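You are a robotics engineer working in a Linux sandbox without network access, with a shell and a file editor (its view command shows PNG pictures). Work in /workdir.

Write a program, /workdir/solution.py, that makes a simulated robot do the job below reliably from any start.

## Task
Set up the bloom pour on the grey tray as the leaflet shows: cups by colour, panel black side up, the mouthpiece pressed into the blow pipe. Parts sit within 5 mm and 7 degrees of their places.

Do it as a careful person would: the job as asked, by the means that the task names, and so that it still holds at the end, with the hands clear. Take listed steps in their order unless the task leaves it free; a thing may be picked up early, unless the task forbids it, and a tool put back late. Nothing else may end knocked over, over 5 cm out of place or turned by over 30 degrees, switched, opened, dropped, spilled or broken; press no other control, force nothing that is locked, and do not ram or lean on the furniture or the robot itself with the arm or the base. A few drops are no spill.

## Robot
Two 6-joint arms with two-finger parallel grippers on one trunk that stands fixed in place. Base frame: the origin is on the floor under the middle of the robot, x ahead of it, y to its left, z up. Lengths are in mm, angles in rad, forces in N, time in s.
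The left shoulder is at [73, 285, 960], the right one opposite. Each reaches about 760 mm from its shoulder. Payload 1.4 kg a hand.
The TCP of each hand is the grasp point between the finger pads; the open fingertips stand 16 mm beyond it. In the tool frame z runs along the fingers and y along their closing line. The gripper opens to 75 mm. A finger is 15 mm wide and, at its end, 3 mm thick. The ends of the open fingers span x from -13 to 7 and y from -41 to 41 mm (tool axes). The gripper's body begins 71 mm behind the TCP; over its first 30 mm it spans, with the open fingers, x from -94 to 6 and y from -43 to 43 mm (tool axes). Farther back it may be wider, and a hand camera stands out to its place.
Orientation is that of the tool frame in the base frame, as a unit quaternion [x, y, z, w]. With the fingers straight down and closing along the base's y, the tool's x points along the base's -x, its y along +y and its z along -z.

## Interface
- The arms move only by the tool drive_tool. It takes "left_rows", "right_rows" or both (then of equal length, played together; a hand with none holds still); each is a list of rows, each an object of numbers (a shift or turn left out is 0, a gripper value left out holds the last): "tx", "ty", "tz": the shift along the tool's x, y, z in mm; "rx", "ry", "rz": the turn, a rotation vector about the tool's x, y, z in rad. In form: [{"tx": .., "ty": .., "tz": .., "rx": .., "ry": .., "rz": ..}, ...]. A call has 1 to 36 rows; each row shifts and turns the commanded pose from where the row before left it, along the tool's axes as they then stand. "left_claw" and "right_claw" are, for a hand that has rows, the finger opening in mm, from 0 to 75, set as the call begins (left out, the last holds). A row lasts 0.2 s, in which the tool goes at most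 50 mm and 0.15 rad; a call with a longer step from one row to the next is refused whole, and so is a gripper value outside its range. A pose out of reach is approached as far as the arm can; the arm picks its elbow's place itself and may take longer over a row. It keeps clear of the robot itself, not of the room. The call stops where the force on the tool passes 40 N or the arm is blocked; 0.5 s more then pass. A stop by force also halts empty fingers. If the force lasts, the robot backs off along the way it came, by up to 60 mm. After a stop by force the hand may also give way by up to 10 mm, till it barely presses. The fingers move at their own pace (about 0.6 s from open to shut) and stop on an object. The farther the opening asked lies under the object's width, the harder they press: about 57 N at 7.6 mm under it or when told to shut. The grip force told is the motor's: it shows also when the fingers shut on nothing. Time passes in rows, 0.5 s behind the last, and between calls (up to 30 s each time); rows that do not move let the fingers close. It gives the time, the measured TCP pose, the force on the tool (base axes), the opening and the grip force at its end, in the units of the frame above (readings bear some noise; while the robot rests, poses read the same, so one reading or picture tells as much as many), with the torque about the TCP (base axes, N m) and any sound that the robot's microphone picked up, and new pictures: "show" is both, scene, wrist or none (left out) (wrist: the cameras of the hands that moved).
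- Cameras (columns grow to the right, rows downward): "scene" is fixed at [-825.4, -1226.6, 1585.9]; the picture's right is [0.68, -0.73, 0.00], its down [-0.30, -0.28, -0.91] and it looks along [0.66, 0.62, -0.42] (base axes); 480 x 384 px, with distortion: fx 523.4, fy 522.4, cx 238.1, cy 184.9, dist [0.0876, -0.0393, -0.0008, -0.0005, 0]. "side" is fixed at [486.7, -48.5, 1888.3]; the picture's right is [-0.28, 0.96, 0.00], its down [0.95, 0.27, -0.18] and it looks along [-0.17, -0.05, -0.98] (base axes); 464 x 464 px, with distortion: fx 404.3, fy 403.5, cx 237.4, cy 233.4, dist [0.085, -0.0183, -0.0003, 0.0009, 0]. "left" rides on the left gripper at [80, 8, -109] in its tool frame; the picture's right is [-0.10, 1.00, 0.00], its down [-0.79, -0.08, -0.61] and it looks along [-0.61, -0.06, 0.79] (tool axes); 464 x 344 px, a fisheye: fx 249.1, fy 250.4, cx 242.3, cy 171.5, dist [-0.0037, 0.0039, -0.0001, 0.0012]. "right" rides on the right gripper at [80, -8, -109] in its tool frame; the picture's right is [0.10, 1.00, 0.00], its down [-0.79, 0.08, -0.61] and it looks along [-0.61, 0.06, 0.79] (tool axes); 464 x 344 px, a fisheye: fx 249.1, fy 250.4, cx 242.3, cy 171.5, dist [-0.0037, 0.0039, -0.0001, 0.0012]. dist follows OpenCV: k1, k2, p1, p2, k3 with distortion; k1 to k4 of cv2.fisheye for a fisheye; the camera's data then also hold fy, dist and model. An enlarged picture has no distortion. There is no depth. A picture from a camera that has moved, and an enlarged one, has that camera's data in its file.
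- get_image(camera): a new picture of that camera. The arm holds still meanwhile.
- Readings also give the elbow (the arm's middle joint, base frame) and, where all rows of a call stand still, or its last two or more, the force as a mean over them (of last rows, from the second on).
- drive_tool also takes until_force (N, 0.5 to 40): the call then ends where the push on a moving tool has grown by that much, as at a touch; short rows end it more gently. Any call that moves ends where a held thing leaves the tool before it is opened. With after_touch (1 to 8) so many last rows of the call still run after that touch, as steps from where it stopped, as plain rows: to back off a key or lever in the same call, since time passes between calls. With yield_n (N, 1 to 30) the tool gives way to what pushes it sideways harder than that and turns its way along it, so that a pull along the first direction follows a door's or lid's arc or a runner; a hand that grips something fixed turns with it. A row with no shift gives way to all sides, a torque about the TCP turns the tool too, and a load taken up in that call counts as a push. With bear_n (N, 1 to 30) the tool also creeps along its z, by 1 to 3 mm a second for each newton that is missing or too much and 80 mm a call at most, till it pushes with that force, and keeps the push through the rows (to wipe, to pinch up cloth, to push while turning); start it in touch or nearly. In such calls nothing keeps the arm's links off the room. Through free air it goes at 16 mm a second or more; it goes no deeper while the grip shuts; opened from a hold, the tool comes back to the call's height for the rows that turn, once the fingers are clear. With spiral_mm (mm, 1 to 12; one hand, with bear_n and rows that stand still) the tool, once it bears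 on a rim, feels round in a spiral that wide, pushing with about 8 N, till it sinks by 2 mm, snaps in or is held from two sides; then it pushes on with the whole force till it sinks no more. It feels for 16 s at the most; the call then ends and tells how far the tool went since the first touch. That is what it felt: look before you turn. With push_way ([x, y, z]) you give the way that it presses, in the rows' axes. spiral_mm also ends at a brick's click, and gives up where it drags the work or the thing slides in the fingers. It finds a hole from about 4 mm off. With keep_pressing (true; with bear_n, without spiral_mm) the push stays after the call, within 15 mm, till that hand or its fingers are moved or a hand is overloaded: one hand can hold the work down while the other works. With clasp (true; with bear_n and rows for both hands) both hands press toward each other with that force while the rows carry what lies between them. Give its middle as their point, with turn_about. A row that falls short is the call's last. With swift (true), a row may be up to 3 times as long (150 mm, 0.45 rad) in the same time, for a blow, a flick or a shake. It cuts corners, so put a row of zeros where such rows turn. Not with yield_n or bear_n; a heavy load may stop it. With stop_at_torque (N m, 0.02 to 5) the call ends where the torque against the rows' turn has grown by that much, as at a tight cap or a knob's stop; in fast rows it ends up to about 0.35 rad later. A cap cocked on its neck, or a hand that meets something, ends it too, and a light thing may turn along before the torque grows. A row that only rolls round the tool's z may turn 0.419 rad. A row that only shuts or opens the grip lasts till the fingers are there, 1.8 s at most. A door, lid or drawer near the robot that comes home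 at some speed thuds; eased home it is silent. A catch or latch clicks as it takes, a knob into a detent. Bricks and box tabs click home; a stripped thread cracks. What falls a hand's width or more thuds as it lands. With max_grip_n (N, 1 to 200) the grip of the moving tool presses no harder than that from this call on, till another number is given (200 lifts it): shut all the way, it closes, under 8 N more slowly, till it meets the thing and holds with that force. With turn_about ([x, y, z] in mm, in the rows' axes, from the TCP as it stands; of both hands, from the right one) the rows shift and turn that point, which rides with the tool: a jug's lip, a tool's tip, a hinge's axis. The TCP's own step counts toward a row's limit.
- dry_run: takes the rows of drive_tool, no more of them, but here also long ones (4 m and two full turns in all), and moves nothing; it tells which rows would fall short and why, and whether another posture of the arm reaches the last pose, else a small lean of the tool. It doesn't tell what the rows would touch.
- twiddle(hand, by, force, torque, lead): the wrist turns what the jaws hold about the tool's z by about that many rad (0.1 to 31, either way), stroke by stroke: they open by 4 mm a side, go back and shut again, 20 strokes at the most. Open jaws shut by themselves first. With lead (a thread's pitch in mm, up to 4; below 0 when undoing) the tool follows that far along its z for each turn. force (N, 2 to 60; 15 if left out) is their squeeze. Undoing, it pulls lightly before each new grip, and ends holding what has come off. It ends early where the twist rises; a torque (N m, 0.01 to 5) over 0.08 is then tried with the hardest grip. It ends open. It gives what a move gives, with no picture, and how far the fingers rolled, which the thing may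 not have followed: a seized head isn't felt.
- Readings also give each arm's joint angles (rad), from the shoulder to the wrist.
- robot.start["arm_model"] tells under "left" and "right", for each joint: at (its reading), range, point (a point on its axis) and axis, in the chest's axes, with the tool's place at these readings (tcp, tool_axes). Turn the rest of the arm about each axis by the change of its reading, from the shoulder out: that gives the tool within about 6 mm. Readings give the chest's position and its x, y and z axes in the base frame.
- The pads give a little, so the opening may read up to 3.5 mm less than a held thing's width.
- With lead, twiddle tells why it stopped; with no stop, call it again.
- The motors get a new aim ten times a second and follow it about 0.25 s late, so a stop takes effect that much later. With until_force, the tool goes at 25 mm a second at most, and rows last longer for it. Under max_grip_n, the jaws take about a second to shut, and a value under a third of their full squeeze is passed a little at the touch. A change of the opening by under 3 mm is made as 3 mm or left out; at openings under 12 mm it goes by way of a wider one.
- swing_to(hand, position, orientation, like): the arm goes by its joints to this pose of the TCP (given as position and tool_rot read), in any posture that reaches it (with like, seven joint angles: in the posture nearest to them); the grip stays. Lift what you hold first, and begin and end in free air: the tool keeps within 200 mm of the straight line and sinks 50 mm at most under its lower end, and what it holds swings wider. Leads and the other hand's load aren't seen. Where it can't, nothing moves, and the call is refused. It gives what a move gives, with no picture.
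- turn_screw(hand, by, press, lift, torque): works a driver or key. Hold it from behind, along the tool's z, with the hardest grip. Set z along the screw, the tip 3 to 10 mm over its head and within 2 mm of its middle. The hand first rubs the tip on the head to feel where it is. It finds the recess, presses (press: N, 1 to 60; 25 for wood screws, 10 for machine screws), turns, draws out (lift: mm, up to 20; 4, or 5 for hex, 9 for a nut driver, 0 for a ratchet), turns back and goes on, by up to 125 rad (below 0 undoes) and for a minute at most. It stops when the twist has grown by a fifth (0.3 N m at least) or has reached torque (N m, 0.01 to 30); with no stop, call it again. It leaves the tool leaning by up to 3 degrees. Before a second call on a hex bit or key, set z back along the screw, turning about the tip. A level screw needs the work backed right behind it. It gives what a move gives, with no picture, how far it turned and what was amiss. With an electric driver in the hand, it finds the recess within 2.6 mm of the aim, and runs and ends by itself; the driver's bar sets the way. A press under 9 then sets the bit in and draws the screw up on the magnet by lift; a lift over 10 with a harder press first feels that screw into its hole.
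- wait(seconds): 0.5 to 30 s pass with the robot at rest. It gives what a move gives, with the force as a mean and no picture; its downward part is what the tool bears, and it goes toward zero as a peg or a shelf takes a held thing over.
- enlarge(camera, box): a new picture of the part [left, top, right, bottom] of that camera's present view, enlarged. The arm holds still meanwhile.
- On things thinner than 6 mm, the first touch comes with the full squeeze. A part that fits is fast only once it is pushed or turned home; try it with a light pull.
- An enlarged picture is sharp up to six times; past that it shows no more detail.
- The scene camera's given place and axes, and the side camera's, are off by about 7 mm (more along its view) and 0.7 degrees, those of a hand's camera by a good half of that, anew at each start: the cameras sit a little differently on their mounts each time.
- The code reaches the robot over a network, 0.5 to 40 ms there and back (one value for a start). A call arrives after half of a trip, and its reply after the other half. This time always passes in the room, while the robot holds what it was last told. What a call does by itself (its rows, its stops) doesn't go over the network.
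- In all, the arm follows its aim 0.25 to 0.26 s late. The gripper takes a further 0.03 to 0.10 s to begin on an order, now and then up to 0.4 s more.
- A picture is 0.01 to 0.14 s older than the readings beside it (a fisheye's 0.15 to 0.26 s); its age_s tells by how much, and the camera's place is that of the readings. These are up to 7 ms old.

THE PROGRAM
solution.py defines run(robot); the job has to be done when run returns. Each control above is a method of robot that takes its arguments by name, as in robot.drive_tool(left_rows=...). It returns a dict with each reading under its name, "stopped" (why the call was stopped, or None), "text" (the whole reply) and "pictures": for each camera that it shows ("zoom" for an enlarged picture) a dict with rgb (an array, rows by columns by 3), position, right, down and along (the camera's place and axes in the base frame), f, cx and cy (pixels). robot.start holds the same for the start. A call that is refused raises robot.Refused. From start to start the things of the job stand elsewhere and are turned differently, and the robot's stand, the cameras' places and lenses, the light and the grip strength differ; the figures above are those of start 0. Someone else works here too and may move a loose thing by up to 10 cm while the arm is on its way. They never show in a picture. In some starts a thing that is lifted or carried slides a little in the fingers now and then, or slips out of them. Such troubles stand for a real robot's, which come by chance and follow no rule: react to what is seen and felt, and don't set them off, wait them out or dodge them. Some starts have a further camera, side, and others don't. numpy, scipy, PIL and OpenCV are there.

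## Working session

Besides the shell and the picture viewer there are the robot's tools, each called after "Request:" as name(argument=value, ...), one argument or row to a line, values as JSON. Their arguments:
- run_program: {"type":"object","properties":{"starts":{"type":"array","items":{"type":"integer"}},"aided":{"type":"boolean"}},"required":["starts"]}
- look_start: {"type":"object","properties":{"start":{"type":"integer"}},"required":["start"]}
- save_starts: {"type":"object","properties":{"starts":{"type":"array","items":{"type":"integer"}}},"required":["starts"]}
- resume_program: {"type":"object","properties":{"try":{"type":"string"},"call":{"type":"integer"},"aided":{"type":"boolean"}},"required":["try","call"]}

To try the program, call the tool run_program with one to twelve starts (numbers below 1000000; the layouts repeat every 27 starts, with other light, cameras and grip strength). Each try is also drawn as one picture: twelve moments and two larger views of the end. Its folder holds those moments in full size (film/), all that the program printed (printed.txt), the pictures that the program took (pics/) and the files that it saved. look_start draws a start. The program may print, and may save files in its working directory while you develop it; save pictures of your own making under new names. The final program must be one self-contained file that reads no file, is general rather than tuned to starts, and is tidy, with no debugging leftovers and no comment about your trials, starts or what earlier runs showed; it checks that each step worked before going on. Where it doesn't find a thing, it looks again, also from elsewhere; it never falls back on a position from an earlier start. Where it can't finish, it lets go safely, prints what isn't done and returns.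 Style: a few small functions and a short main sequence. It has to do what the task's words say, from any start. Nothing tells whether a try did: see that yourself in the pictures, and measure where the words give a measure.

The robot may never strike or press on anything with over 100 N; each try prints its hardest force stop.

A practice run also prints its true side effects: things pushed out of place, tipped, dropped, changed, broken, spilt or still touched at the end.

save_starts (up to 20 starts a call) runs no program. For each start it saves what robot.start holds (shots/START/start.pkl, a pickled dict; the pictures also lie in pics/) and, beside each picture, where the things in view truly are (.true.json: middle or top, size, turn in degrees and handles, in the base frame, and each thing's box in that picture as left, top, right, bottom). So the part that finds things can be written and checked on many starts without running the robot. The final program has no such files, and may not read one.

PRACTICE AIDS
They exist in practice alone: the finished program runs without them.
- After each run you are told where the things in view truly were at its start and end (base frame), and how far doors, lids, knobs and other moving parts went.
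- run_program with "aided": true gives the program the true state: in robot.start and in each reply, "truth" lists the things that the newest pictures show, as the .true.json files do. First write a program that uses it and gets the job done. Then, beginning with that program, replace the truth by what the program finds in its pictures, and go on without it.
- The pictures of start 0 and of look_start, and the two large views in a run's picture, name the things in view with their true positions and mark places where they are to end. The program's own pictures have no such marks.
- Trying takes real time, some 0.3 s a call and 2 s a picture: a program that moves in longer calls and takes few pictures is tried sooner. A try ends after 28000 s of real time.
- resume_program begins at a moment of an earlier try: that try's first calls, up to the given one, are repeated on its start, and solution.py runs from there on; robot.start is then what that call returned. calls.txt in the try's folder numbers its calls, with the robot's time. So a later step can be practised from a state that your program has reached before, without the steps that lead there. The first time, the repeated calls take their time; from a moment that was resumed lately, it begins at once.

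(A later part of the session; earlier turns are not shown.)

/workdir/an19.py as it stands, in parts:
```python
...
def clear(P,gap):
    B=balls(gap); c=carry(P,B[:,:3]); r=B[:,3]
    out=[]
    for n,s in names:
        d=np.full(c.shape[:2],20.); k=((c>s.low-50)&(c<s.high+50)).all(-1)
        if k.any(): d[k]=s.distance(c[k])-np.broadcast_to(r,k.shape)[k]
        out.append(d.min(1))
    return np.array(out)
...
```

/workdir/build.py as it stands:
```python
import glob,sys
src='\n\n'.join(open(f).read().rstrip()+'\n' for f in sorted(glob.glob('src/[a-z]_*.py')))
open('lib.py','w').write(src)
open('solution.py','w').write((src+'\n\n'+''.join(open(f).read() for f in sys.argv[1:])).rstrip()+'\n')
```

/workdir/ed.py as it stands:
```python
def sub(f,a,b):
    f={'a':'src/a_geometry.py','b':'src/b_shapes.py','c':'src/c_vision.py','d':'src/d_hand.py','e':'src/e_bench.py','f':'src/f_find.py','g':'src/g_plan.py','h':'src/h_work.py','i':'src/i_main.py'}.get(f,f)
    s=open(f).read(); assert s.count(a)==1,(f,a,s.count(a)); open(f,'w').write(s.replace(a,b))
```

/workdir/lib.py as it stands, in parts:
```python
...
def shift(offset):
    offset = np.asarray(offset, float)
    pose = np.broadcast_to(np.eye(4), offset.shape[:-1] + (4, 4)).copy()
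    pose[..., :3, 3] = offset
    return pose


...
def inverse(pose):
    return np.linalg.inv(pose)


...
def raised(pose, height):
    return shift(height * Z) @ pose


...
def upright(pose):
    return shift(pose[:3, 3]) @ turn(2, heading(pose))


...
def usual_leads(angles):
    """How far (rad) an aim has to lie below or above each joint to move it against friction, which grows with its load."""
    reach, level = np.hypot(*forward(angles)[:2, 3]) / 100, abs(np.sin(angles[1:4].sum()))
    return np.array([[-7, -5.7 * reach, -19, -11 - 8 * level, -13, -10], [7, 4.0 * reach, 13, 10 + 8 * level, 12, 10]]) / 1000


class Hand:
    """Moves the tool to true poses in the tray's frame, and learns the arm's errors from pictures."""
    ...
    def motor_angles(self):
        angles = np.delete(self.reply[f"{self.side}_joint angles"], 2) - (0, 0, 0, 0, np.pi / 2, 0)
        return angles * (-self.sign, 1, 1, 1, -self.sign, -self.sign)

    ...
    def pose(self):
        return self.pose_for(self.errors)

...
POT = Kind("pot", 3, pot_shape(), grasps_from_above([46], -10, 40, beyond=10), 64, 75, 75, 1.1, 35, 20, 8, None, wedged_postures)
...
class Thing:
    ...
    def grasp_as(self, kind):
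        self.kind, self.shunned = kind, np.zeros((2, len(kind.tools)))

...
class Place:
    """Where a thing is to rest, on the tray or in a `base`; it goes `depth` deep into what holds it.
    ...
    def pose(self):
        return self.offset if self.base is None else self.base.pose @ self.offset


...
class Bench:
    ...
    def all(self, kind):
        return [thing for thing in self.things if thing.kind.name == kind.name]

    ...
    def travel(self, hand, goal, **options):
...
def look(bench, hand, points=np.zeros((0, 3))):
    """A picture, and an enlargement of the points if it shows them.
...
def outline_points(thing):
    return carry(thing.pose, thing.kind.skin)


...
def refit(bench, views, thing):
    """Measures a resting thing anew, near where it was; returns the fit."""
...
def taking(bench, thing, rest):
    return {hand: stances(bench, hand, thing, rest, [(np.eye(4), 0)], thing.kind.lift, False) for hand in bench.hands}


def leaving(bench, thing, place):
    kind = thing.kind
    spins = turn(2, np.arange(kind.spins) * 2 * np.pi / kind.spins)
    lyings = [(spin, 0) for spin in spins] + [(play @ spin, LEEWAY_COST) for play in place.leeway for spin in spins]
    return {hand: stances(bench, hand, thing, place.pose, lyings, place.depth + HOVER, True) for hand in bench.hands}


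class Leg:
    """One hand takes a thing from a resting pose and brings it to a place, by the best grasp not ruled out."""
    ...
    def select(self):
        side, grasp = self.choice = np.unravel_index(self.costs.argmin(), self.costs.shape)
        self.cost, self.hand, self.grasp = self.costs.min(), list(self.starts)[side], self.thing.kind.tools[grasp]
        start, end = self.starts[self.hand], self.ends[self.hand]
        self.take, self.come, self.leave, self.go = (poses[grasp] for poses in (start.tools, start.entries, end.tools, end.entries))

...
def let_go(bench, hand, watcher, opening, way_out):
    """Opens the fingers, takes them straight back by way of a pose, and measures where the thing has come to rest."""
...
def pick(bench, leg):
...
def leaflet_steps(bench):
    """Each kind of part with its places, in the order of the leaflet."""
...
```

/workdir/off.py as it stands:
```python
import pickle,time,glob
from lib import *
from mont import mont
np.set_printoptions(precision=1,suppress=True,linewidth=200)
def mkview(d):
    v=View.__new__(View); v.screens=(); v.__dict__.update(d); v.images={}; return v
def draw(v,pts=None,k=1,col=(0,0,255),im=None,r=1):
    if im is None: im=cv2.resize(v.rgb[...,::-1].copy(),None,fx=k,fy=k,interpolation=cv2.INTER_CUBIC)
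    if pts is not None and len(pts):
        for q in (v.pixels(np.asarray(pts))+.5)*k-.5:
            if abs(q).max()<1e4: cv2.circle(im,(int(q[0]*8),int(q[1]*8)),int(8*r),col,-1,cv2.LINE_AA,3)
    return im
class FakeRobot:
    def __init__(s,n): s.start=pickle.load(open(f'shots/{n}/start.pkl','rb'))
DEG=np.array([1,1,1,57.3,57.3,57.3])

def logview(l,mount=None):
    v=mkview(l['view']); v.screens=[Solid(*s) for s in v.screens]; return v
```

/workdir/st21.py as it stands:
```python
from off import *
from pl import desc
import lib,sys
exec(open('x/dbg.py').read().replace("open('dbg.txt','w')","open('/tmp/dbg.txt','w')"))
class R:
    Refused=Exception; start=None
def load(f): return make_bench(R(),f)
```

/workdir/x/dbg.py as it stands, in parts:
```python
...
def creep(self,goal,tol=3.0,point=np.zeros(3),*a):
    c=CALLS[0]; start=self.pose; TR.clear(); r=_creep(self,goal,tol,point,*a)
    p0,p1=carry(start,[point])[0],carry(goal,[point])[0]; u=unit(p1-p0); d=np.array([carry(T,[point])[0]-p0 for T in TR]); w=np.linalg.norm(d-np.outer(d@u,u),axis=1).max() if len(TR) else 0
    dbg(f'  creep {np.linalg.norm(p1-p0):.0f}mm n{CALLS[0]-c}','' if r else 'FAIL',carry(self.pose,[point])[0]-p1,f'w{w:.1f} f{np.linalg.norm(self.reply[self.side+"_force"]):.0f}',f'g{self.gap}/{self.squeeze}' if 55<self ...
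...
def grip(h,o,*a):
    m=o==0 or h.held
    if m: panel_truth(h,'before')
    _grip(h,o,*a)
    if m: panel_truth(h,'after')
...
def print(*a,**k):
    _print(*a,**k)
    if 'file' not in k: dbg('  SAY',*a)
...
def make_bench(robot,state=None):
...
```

View /workdir/v/ends.png

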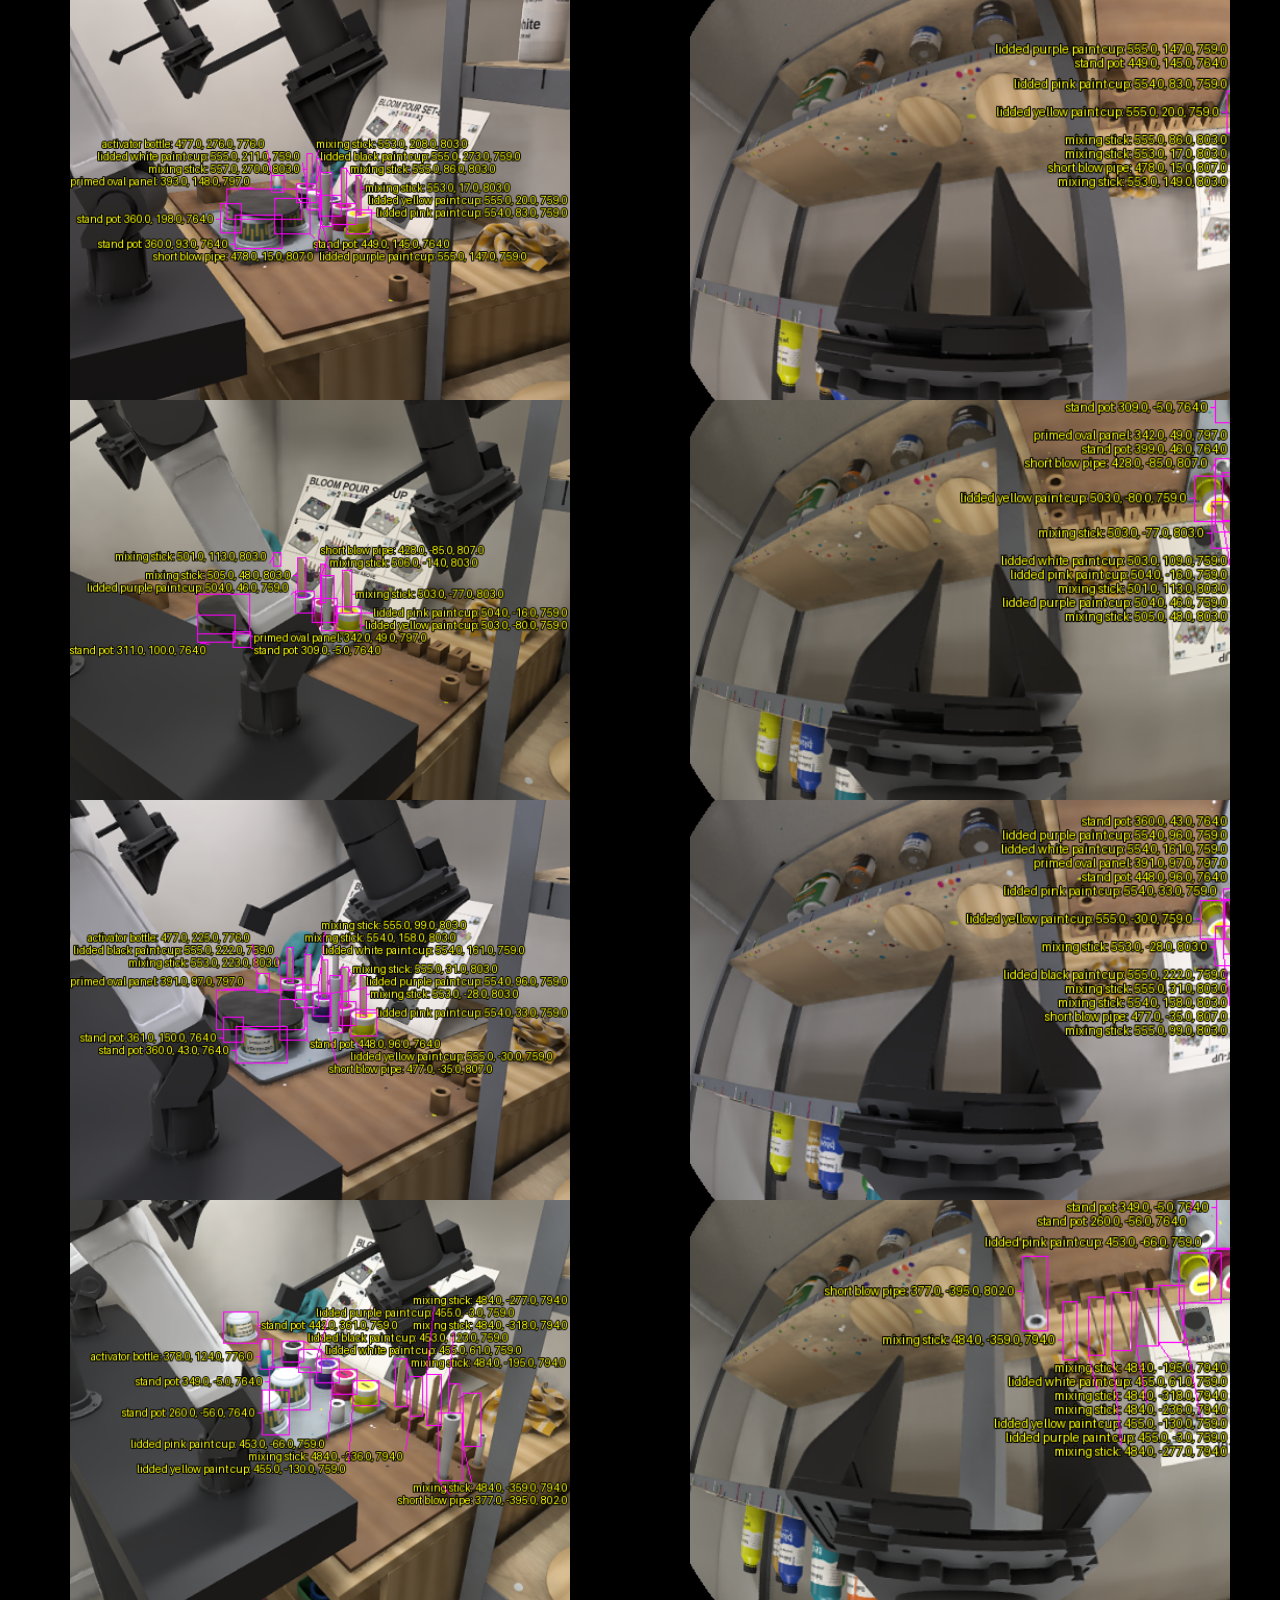

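View /workdir/v/ends2.png

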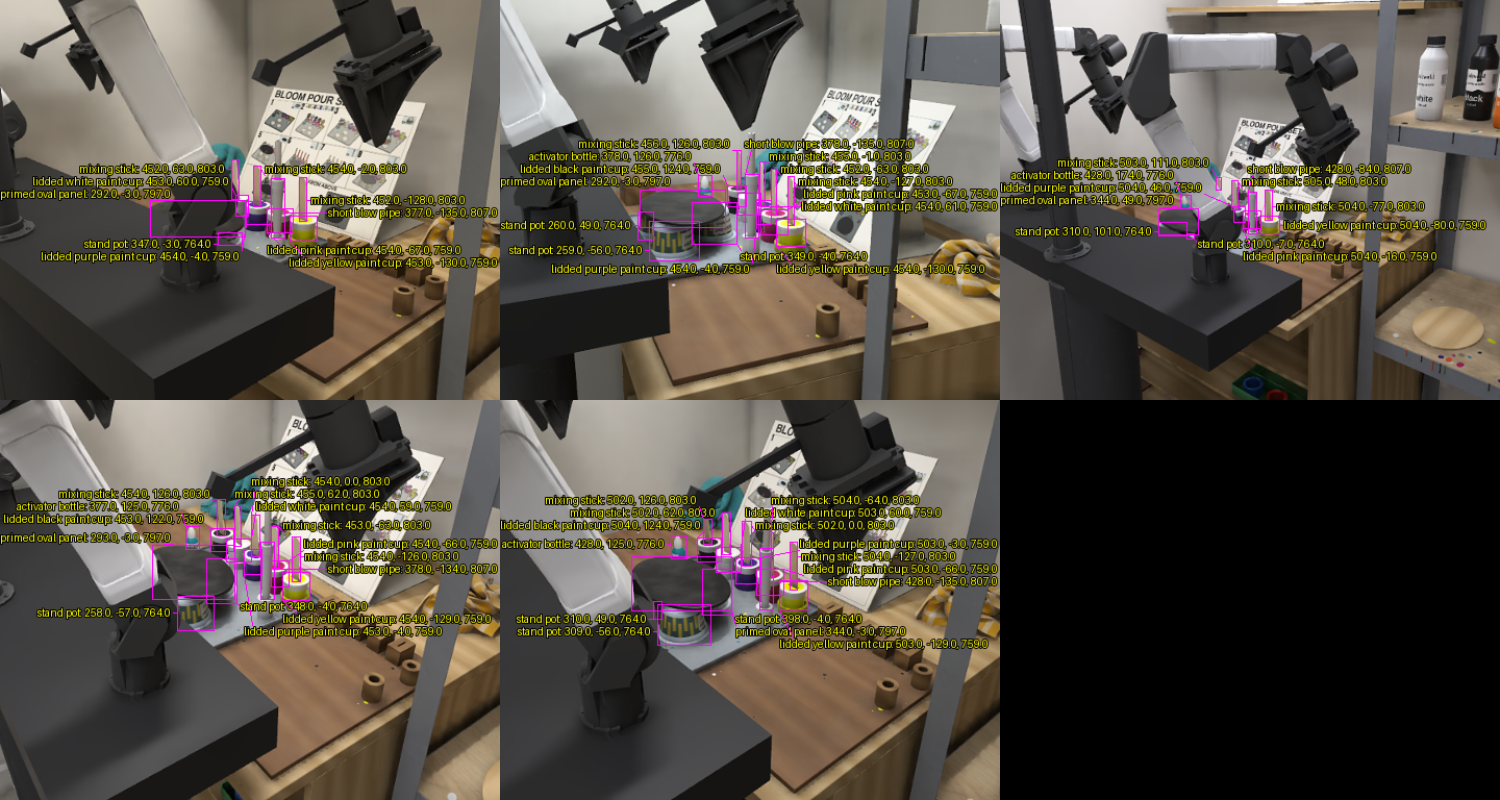

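```bash
cd /workdir; cp -r src bak/src_0300; cat > e4.py <<'E'
from ed import sub
sub('h','for height in (10, 7, 4, 1, -2):','for height in np.arange(11, -3, -1.5):')
sub('e','64, 75, 75, 1.1, 35','64, 75, 75, 1.2, 35')
E
python e4.py; sed -n '/^def make_bench/,/^def [a-z]/p' x/dbg.py | head -24; cat > x/w2.py <<'E'
import calendar
LAST=calendar.timegm(time.strptime(time.strftime('%Y-%m-%d',time.gmtime())+' 03:21:00','%Y-%m-%d %H:%M:%S'))
def run(robot):
    try:
        b=make_bench(robot,'/workdir/runs/079_start46/state618.pkl'); h=b.hands[1]
        h.reply=robot.start; h.aim=h.angles=h.motor_angles(); h.leads=usual_leads(h.angles); h.held=None
        kind,places=leaflet_steps(b)[2]
        pot=min(b.all(POT),key=lambda t:t.pose[1,3]); pot.grasp_as(POT)
        S=[]; old=Hand.mean_squeeze
        def ms(self):
            m=old(self); S.append(f'{self.pose[2,3]:.1f}:{m:.1f}'); return m
        Hand.mean_squeeze=ms
        h.grip(75); h.creep(raised(h.pose,35))
        t0=time.time()
        for k in range(7):
            if time.time()>LAST or time.time()-t0>420: break
            place=Place(upright(pot.pose)); S.clear()
            leg=Leg(pot,pot.pose,place,taking(b,pot,pot.pose),leaving(b,pot,place)); leg.costs[0]=np.inf
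            leg.costs+=np.random.default_rng(k).uniform(0,3,leg.costs.shape); leg.select()
            try:
                b.travel(h,pot.pose@leg.come@shift(-POT.back*Z)); refit(b,look(b,h,outline_points(pot)),pot)
                pick(b,leg); low=raised(h.pose,-POT.lift); m=old(h)
                print(k,leg.choice[1],' '.join(S),f'lifted {m:.1f}',h.gap,round(time.time()-t0),flush=True)
                h.creep(low); let_go(b,h,h,75,h.pose@inverse(leg.take)@leg.come)
            except Trouble as e: print(k,' '.join(S),e,flush=True)
    except Exception: traceback.print_exc(limit=-3)
E
python build.py x/dbg.py x/w2.py; python - <<'E'
from st21 import *
b=load('/workdir/runs/079_start46/state618.pkl'); pot=min(b.all(POT),key=lambda t:t.pose[1,3]); pot.grasp_as(POT)
place=Place(upright(pot.pose)); leg=Leg(pot,pot.pose,place,taking(b,pot,pot.pose),leaving(b,pot,place)); print(pot.pose[:3,3],leg.cost,leg.hand.side,b.hands[1].snapped if hasattr(b.hands[1],'snapped') else 'nosnap', pot.kind is POT)
E
```

```text
def make_bench(robot,state=None):
    robot=Counted(robot)
    if state: st=pickle.load(open(state,'rb')); robot.start=st['start']; CALLS[0]=st['calls']
    START.append(robot.start)
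    b=Bench([Hand(robot,s) for s in ('left','right')])
    if state:
        for h,d,r in zip(b.hands,st['hands'],st['replies']): h.__dict__.update(d); h.reply=r
        for n,p,pose,placed_ in st['things']:
            t=Thing([k for k in KINDS if k.name==n][0],pose); t.paint=p; t.place=None if placed_ is None or placed_ is False else Place(pose)
            if p: t.shape=cup_shape(p,True)
            b.things.append(t)
        for t in b.all(STICK):
            for c in b.all(CUP):
                if t.place and np.linalg.norm((t.pose-c.pose)[:2,3])<15: t.place.base=c; t.place.offset=inverse(c.pose)@t.pose
        b.holders=[Solid(*s) for s in st['holders']]; b.homes={k:st.get('homes',{'stick':st.get('stick_holders')}).get(k.name,[]) for k in KINDS}; b.unexplored=[]
    return b
def dump():
[  44.7 -297.4    0.4] 8.474483574026781 right False True
```

```bash
cd /workdir; ls -la solution.py bak/plain_0220.py; diff -r src bak/src_0300
```

```text
-rw-r--r-- 1 agent agent  96284 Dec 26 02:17 bak/plain_0220.py
-rw-r--r-- 1 agent agent 105708 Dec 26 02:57 solution.py
diff -r src/e_bench.py bak/src_0300/e_bench.py
94c94
< POT = Kind("pot", 3, pot_shape(), grasps_from_above([46], -10, 40, beyond=10), 64, 75, 75, 1.2, 35, 20, 8, None, wedged_postures)
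---
> POT = Kind("pot", 3, pot_shape(), grasps_from_above([46], -10, 40, beyond=10), 64, 75, 75, 1.1, 35, 20, 8, None, wedged_postures)
diff -r src/h_work.py bak/src_0300/h_work.py
46c46
<         for height in np.arange(11, -3, -1.5):
---
>         for height in (10, 7, 4, 1, -2):
```

Request:
resume_program(
  try="079_start46",
  call=640,
)

```text
start 46: the program ran to its end; ended at 1206 s after 462 calls; force stops 0; side effects: none; picture: runs/084_start46/film.png
truly, at the start (base frame, mm): stand pot middle [442.0, 287.0, 759.0], turned -130.0 degrees; stand pot middle [486.0, 426.0, 759.0], turned -74.0 degrees; primed oval panel middle [267.0, 352.0, 787.0], turned -90.0 degrees; mixing stick middle [483.0, -145.0, 794.0], turned 0.0 degrees; lidded black paint cup middle [292.0, -258.0, 754.0], turned -90.0 degrees; lidded white paint cup middle [217.0, -338.0, 754.0], turned -90.0 degrees; stand pot middle [387.0, -250.0, 759.0], turned -80.0 degrees; lidded pink paint cup middle [217.0, -258.0, 754.0], turned -90.0 degrees; mixing stick middle [483.0, -268.0, 794.0], turned 0.0 degrees; mixing stick middle [483.0, -186.0, 794.0], turned 0.0 degrees; lidded yellow paint cup middle [217.0, -178.0, 754.0], turned -90.0 degrees; mixing stick middle [483.0, -309.0, 794.0], turned 0.0 degrees; lidded purple paint cup middle [292.0, -178.0, 754.0], turned -90.0 degrees; activator bottle middle [292.0, -338.0, 771.0], turned -90.0 degrees; short blow pipe middle [377.0, -345.0, 802.0], turned 180.0 degrees; mixing stick middle [483.0, -227.0, 794.0], turned 0.0 degrees
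truly, at the end (base frame, mm): stand pot middle [348.0, 47.0, 764.0], turned 180.0 degrees; stand pot middle [486.0, 426.0, 759.0], turned -74.0 degrees; primed oval panel middle [267.0, 352.0, 787.0], turned -90.0 degrees; mixing stick middle [484.0, -145.0, 794.0], turned 0.0 degrees; lidded black paint cup middle [453.0, 173.0, 759.0], turned -89.0 degrees; lidded white paint cup middle [453.0, 109.0, 759.0], turned 90.0 degrees; stand pot middle [391.0, -249.0, 759.0], turned -72.0 degrees; lidded pink paint cup middle [455.0, -17.0, 759.0], turned -90.0 degrees; mixing stick middle [484.0, -268.0, 794.0], turned 0.0 degrees; mixing stick middle [484.0, -186.0, 794.0], turned 0.0 degrees; lidded yellow paint cup middle [455.0, -78.0, 759.0], turned -90.0 degrees; mixing stick middle [484.0, -309.0, 794.0], turned 0.0 degrees; lidded purple paint cup middle [454.0, 46.0, 759.0], turned -90.0 degrees; activator bottle middle [377.0, 174.0, 776.0], turned 55.0 degrees; short blow pipe middle [377.0, -345.0, 802.0], turned 180.0 degrees; mixing stick middle [484.0, -227.0, 794.0], turned 0.0 degrees
0 6 66.3:0.1 65.6:0.1 65.0:0.4 62.6:0.6 62.0:0.7 61.1:0.8 59.3:1.1 57.3:1.8 lifted 1.2 64.3 66
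1 72 68.5:0.1 65.6:0.2 64.7:0.9 63.0:0.9 61.5:0.8 59.8:0.9 58.6:1.2 58.6:1.3 lifted 1.0 64.3 153
2 90 67.2:0.0 65.9:0.1 64.1:0.6 62.3:0.6 59.6:1.4 lifted 1.2 64.3 215
3 90 68.1:0.1 65.9:0.0 64.0:0.4 62.9:0.4 61.4:0.9 59.5:1.0 58.6:1.2 58.0:1.1 56.4:1.7 lifted 1.9 64.3 304
4 72 67.6:0.1 65.8:0.1 64.0:0.5 63.0:0.6 61.3:0.6 60.8:0.9 58.4:1.1 57.1:1.1 55.6:1.8 lifted 1.6 64.3 403
5 95 68.9:0.1 66.7:0.1 64.6:0.3 63.1:0.7 61.4:0.4 60.2:0.5 58.0:1.1 56.2:1.4 lifted 1.8 64.3 494
```

```bash
cd /workdir; python build.py; python -m py_compile solution.py && echo compiled; diff solution.py bak/plain_0220.py; grep -n -i -E "truth|pickle|open\(|imwrite|dbg|np\.save|np\.load" solution.py; python -c "import solution; print(solution.run)"; sed -n 30,65p src/h_work.py
```

```text
compiled
1067c1067
< POT = Kind("pot", 3, pot_shape(), grasps_from_above([46], -10, 40, beyond=10), 64, 75, 75, 1.2, 35, 20, 8, None, wedged_postures)
---
> POT = Kind("pot", 3, pot_shape(), grasps_from_above([46], -10, 40, beyond=10), 64, 75, 75, 1.1, 35, 20, 8, None, wedged_postures)
1803c1803
<         for height in np.arange(11, -3, -1.5):
---
>         for height in (10, 7, 4, 1, -2):
<function run at 0x7f1dfbde39c0>
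            raise Trouble(f"things have been moved near the {thing}")
        if way_length(views[0].pose, hand.camera) < 5:
            return


def pinch(hand, kind, grasp):
    hand.creep(grasp, 1.5)
    if apart(hand.pose, grasp) < 5.5:
        hand.grip(0, kind.force)


def wedge(hand, kind, grasp):
    """A thin pot cracks under a few newtons, so the fingers are set above it and slid down its taper until they bear."""
    for tighter in (0, 1, 2):
        hand.creep(raised(grasp, ABOVE_TAPER), 1.5)
        hand.grip(kind.width - tighter)
        for height in np.arange(11, -3, -1.5):
            went, squeeze = hand.creep(raised(grasp, height), 1.5), hand.mean_squeeze()
            if not went or squeeze > kind.force:
                break
        if squeeze > 0.8 * kind.force:
            return
        hand.grip(kind.opening)


def let_go(bench, hand, watcher, opening, way_out):
    """Opens the fingers, takes them straight back by way of a pose, and measures where the thing has come to rest."""
    thing = hand.held
    hand.grip(opening)
    hand.held = None
    hand.creep(way_out)
    hand.creep(way_out @ shift(-0.5 * thing.kind.back * Z))
    with contextlib.suppress(NoWay):
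        hand.move(way_out @ shift(-thing.kind.back * Z), pace=12)
    if not refit(bench, look(bench, watcher, outline_points(thing)), thing).good:
        relocate(bench, thing)
```

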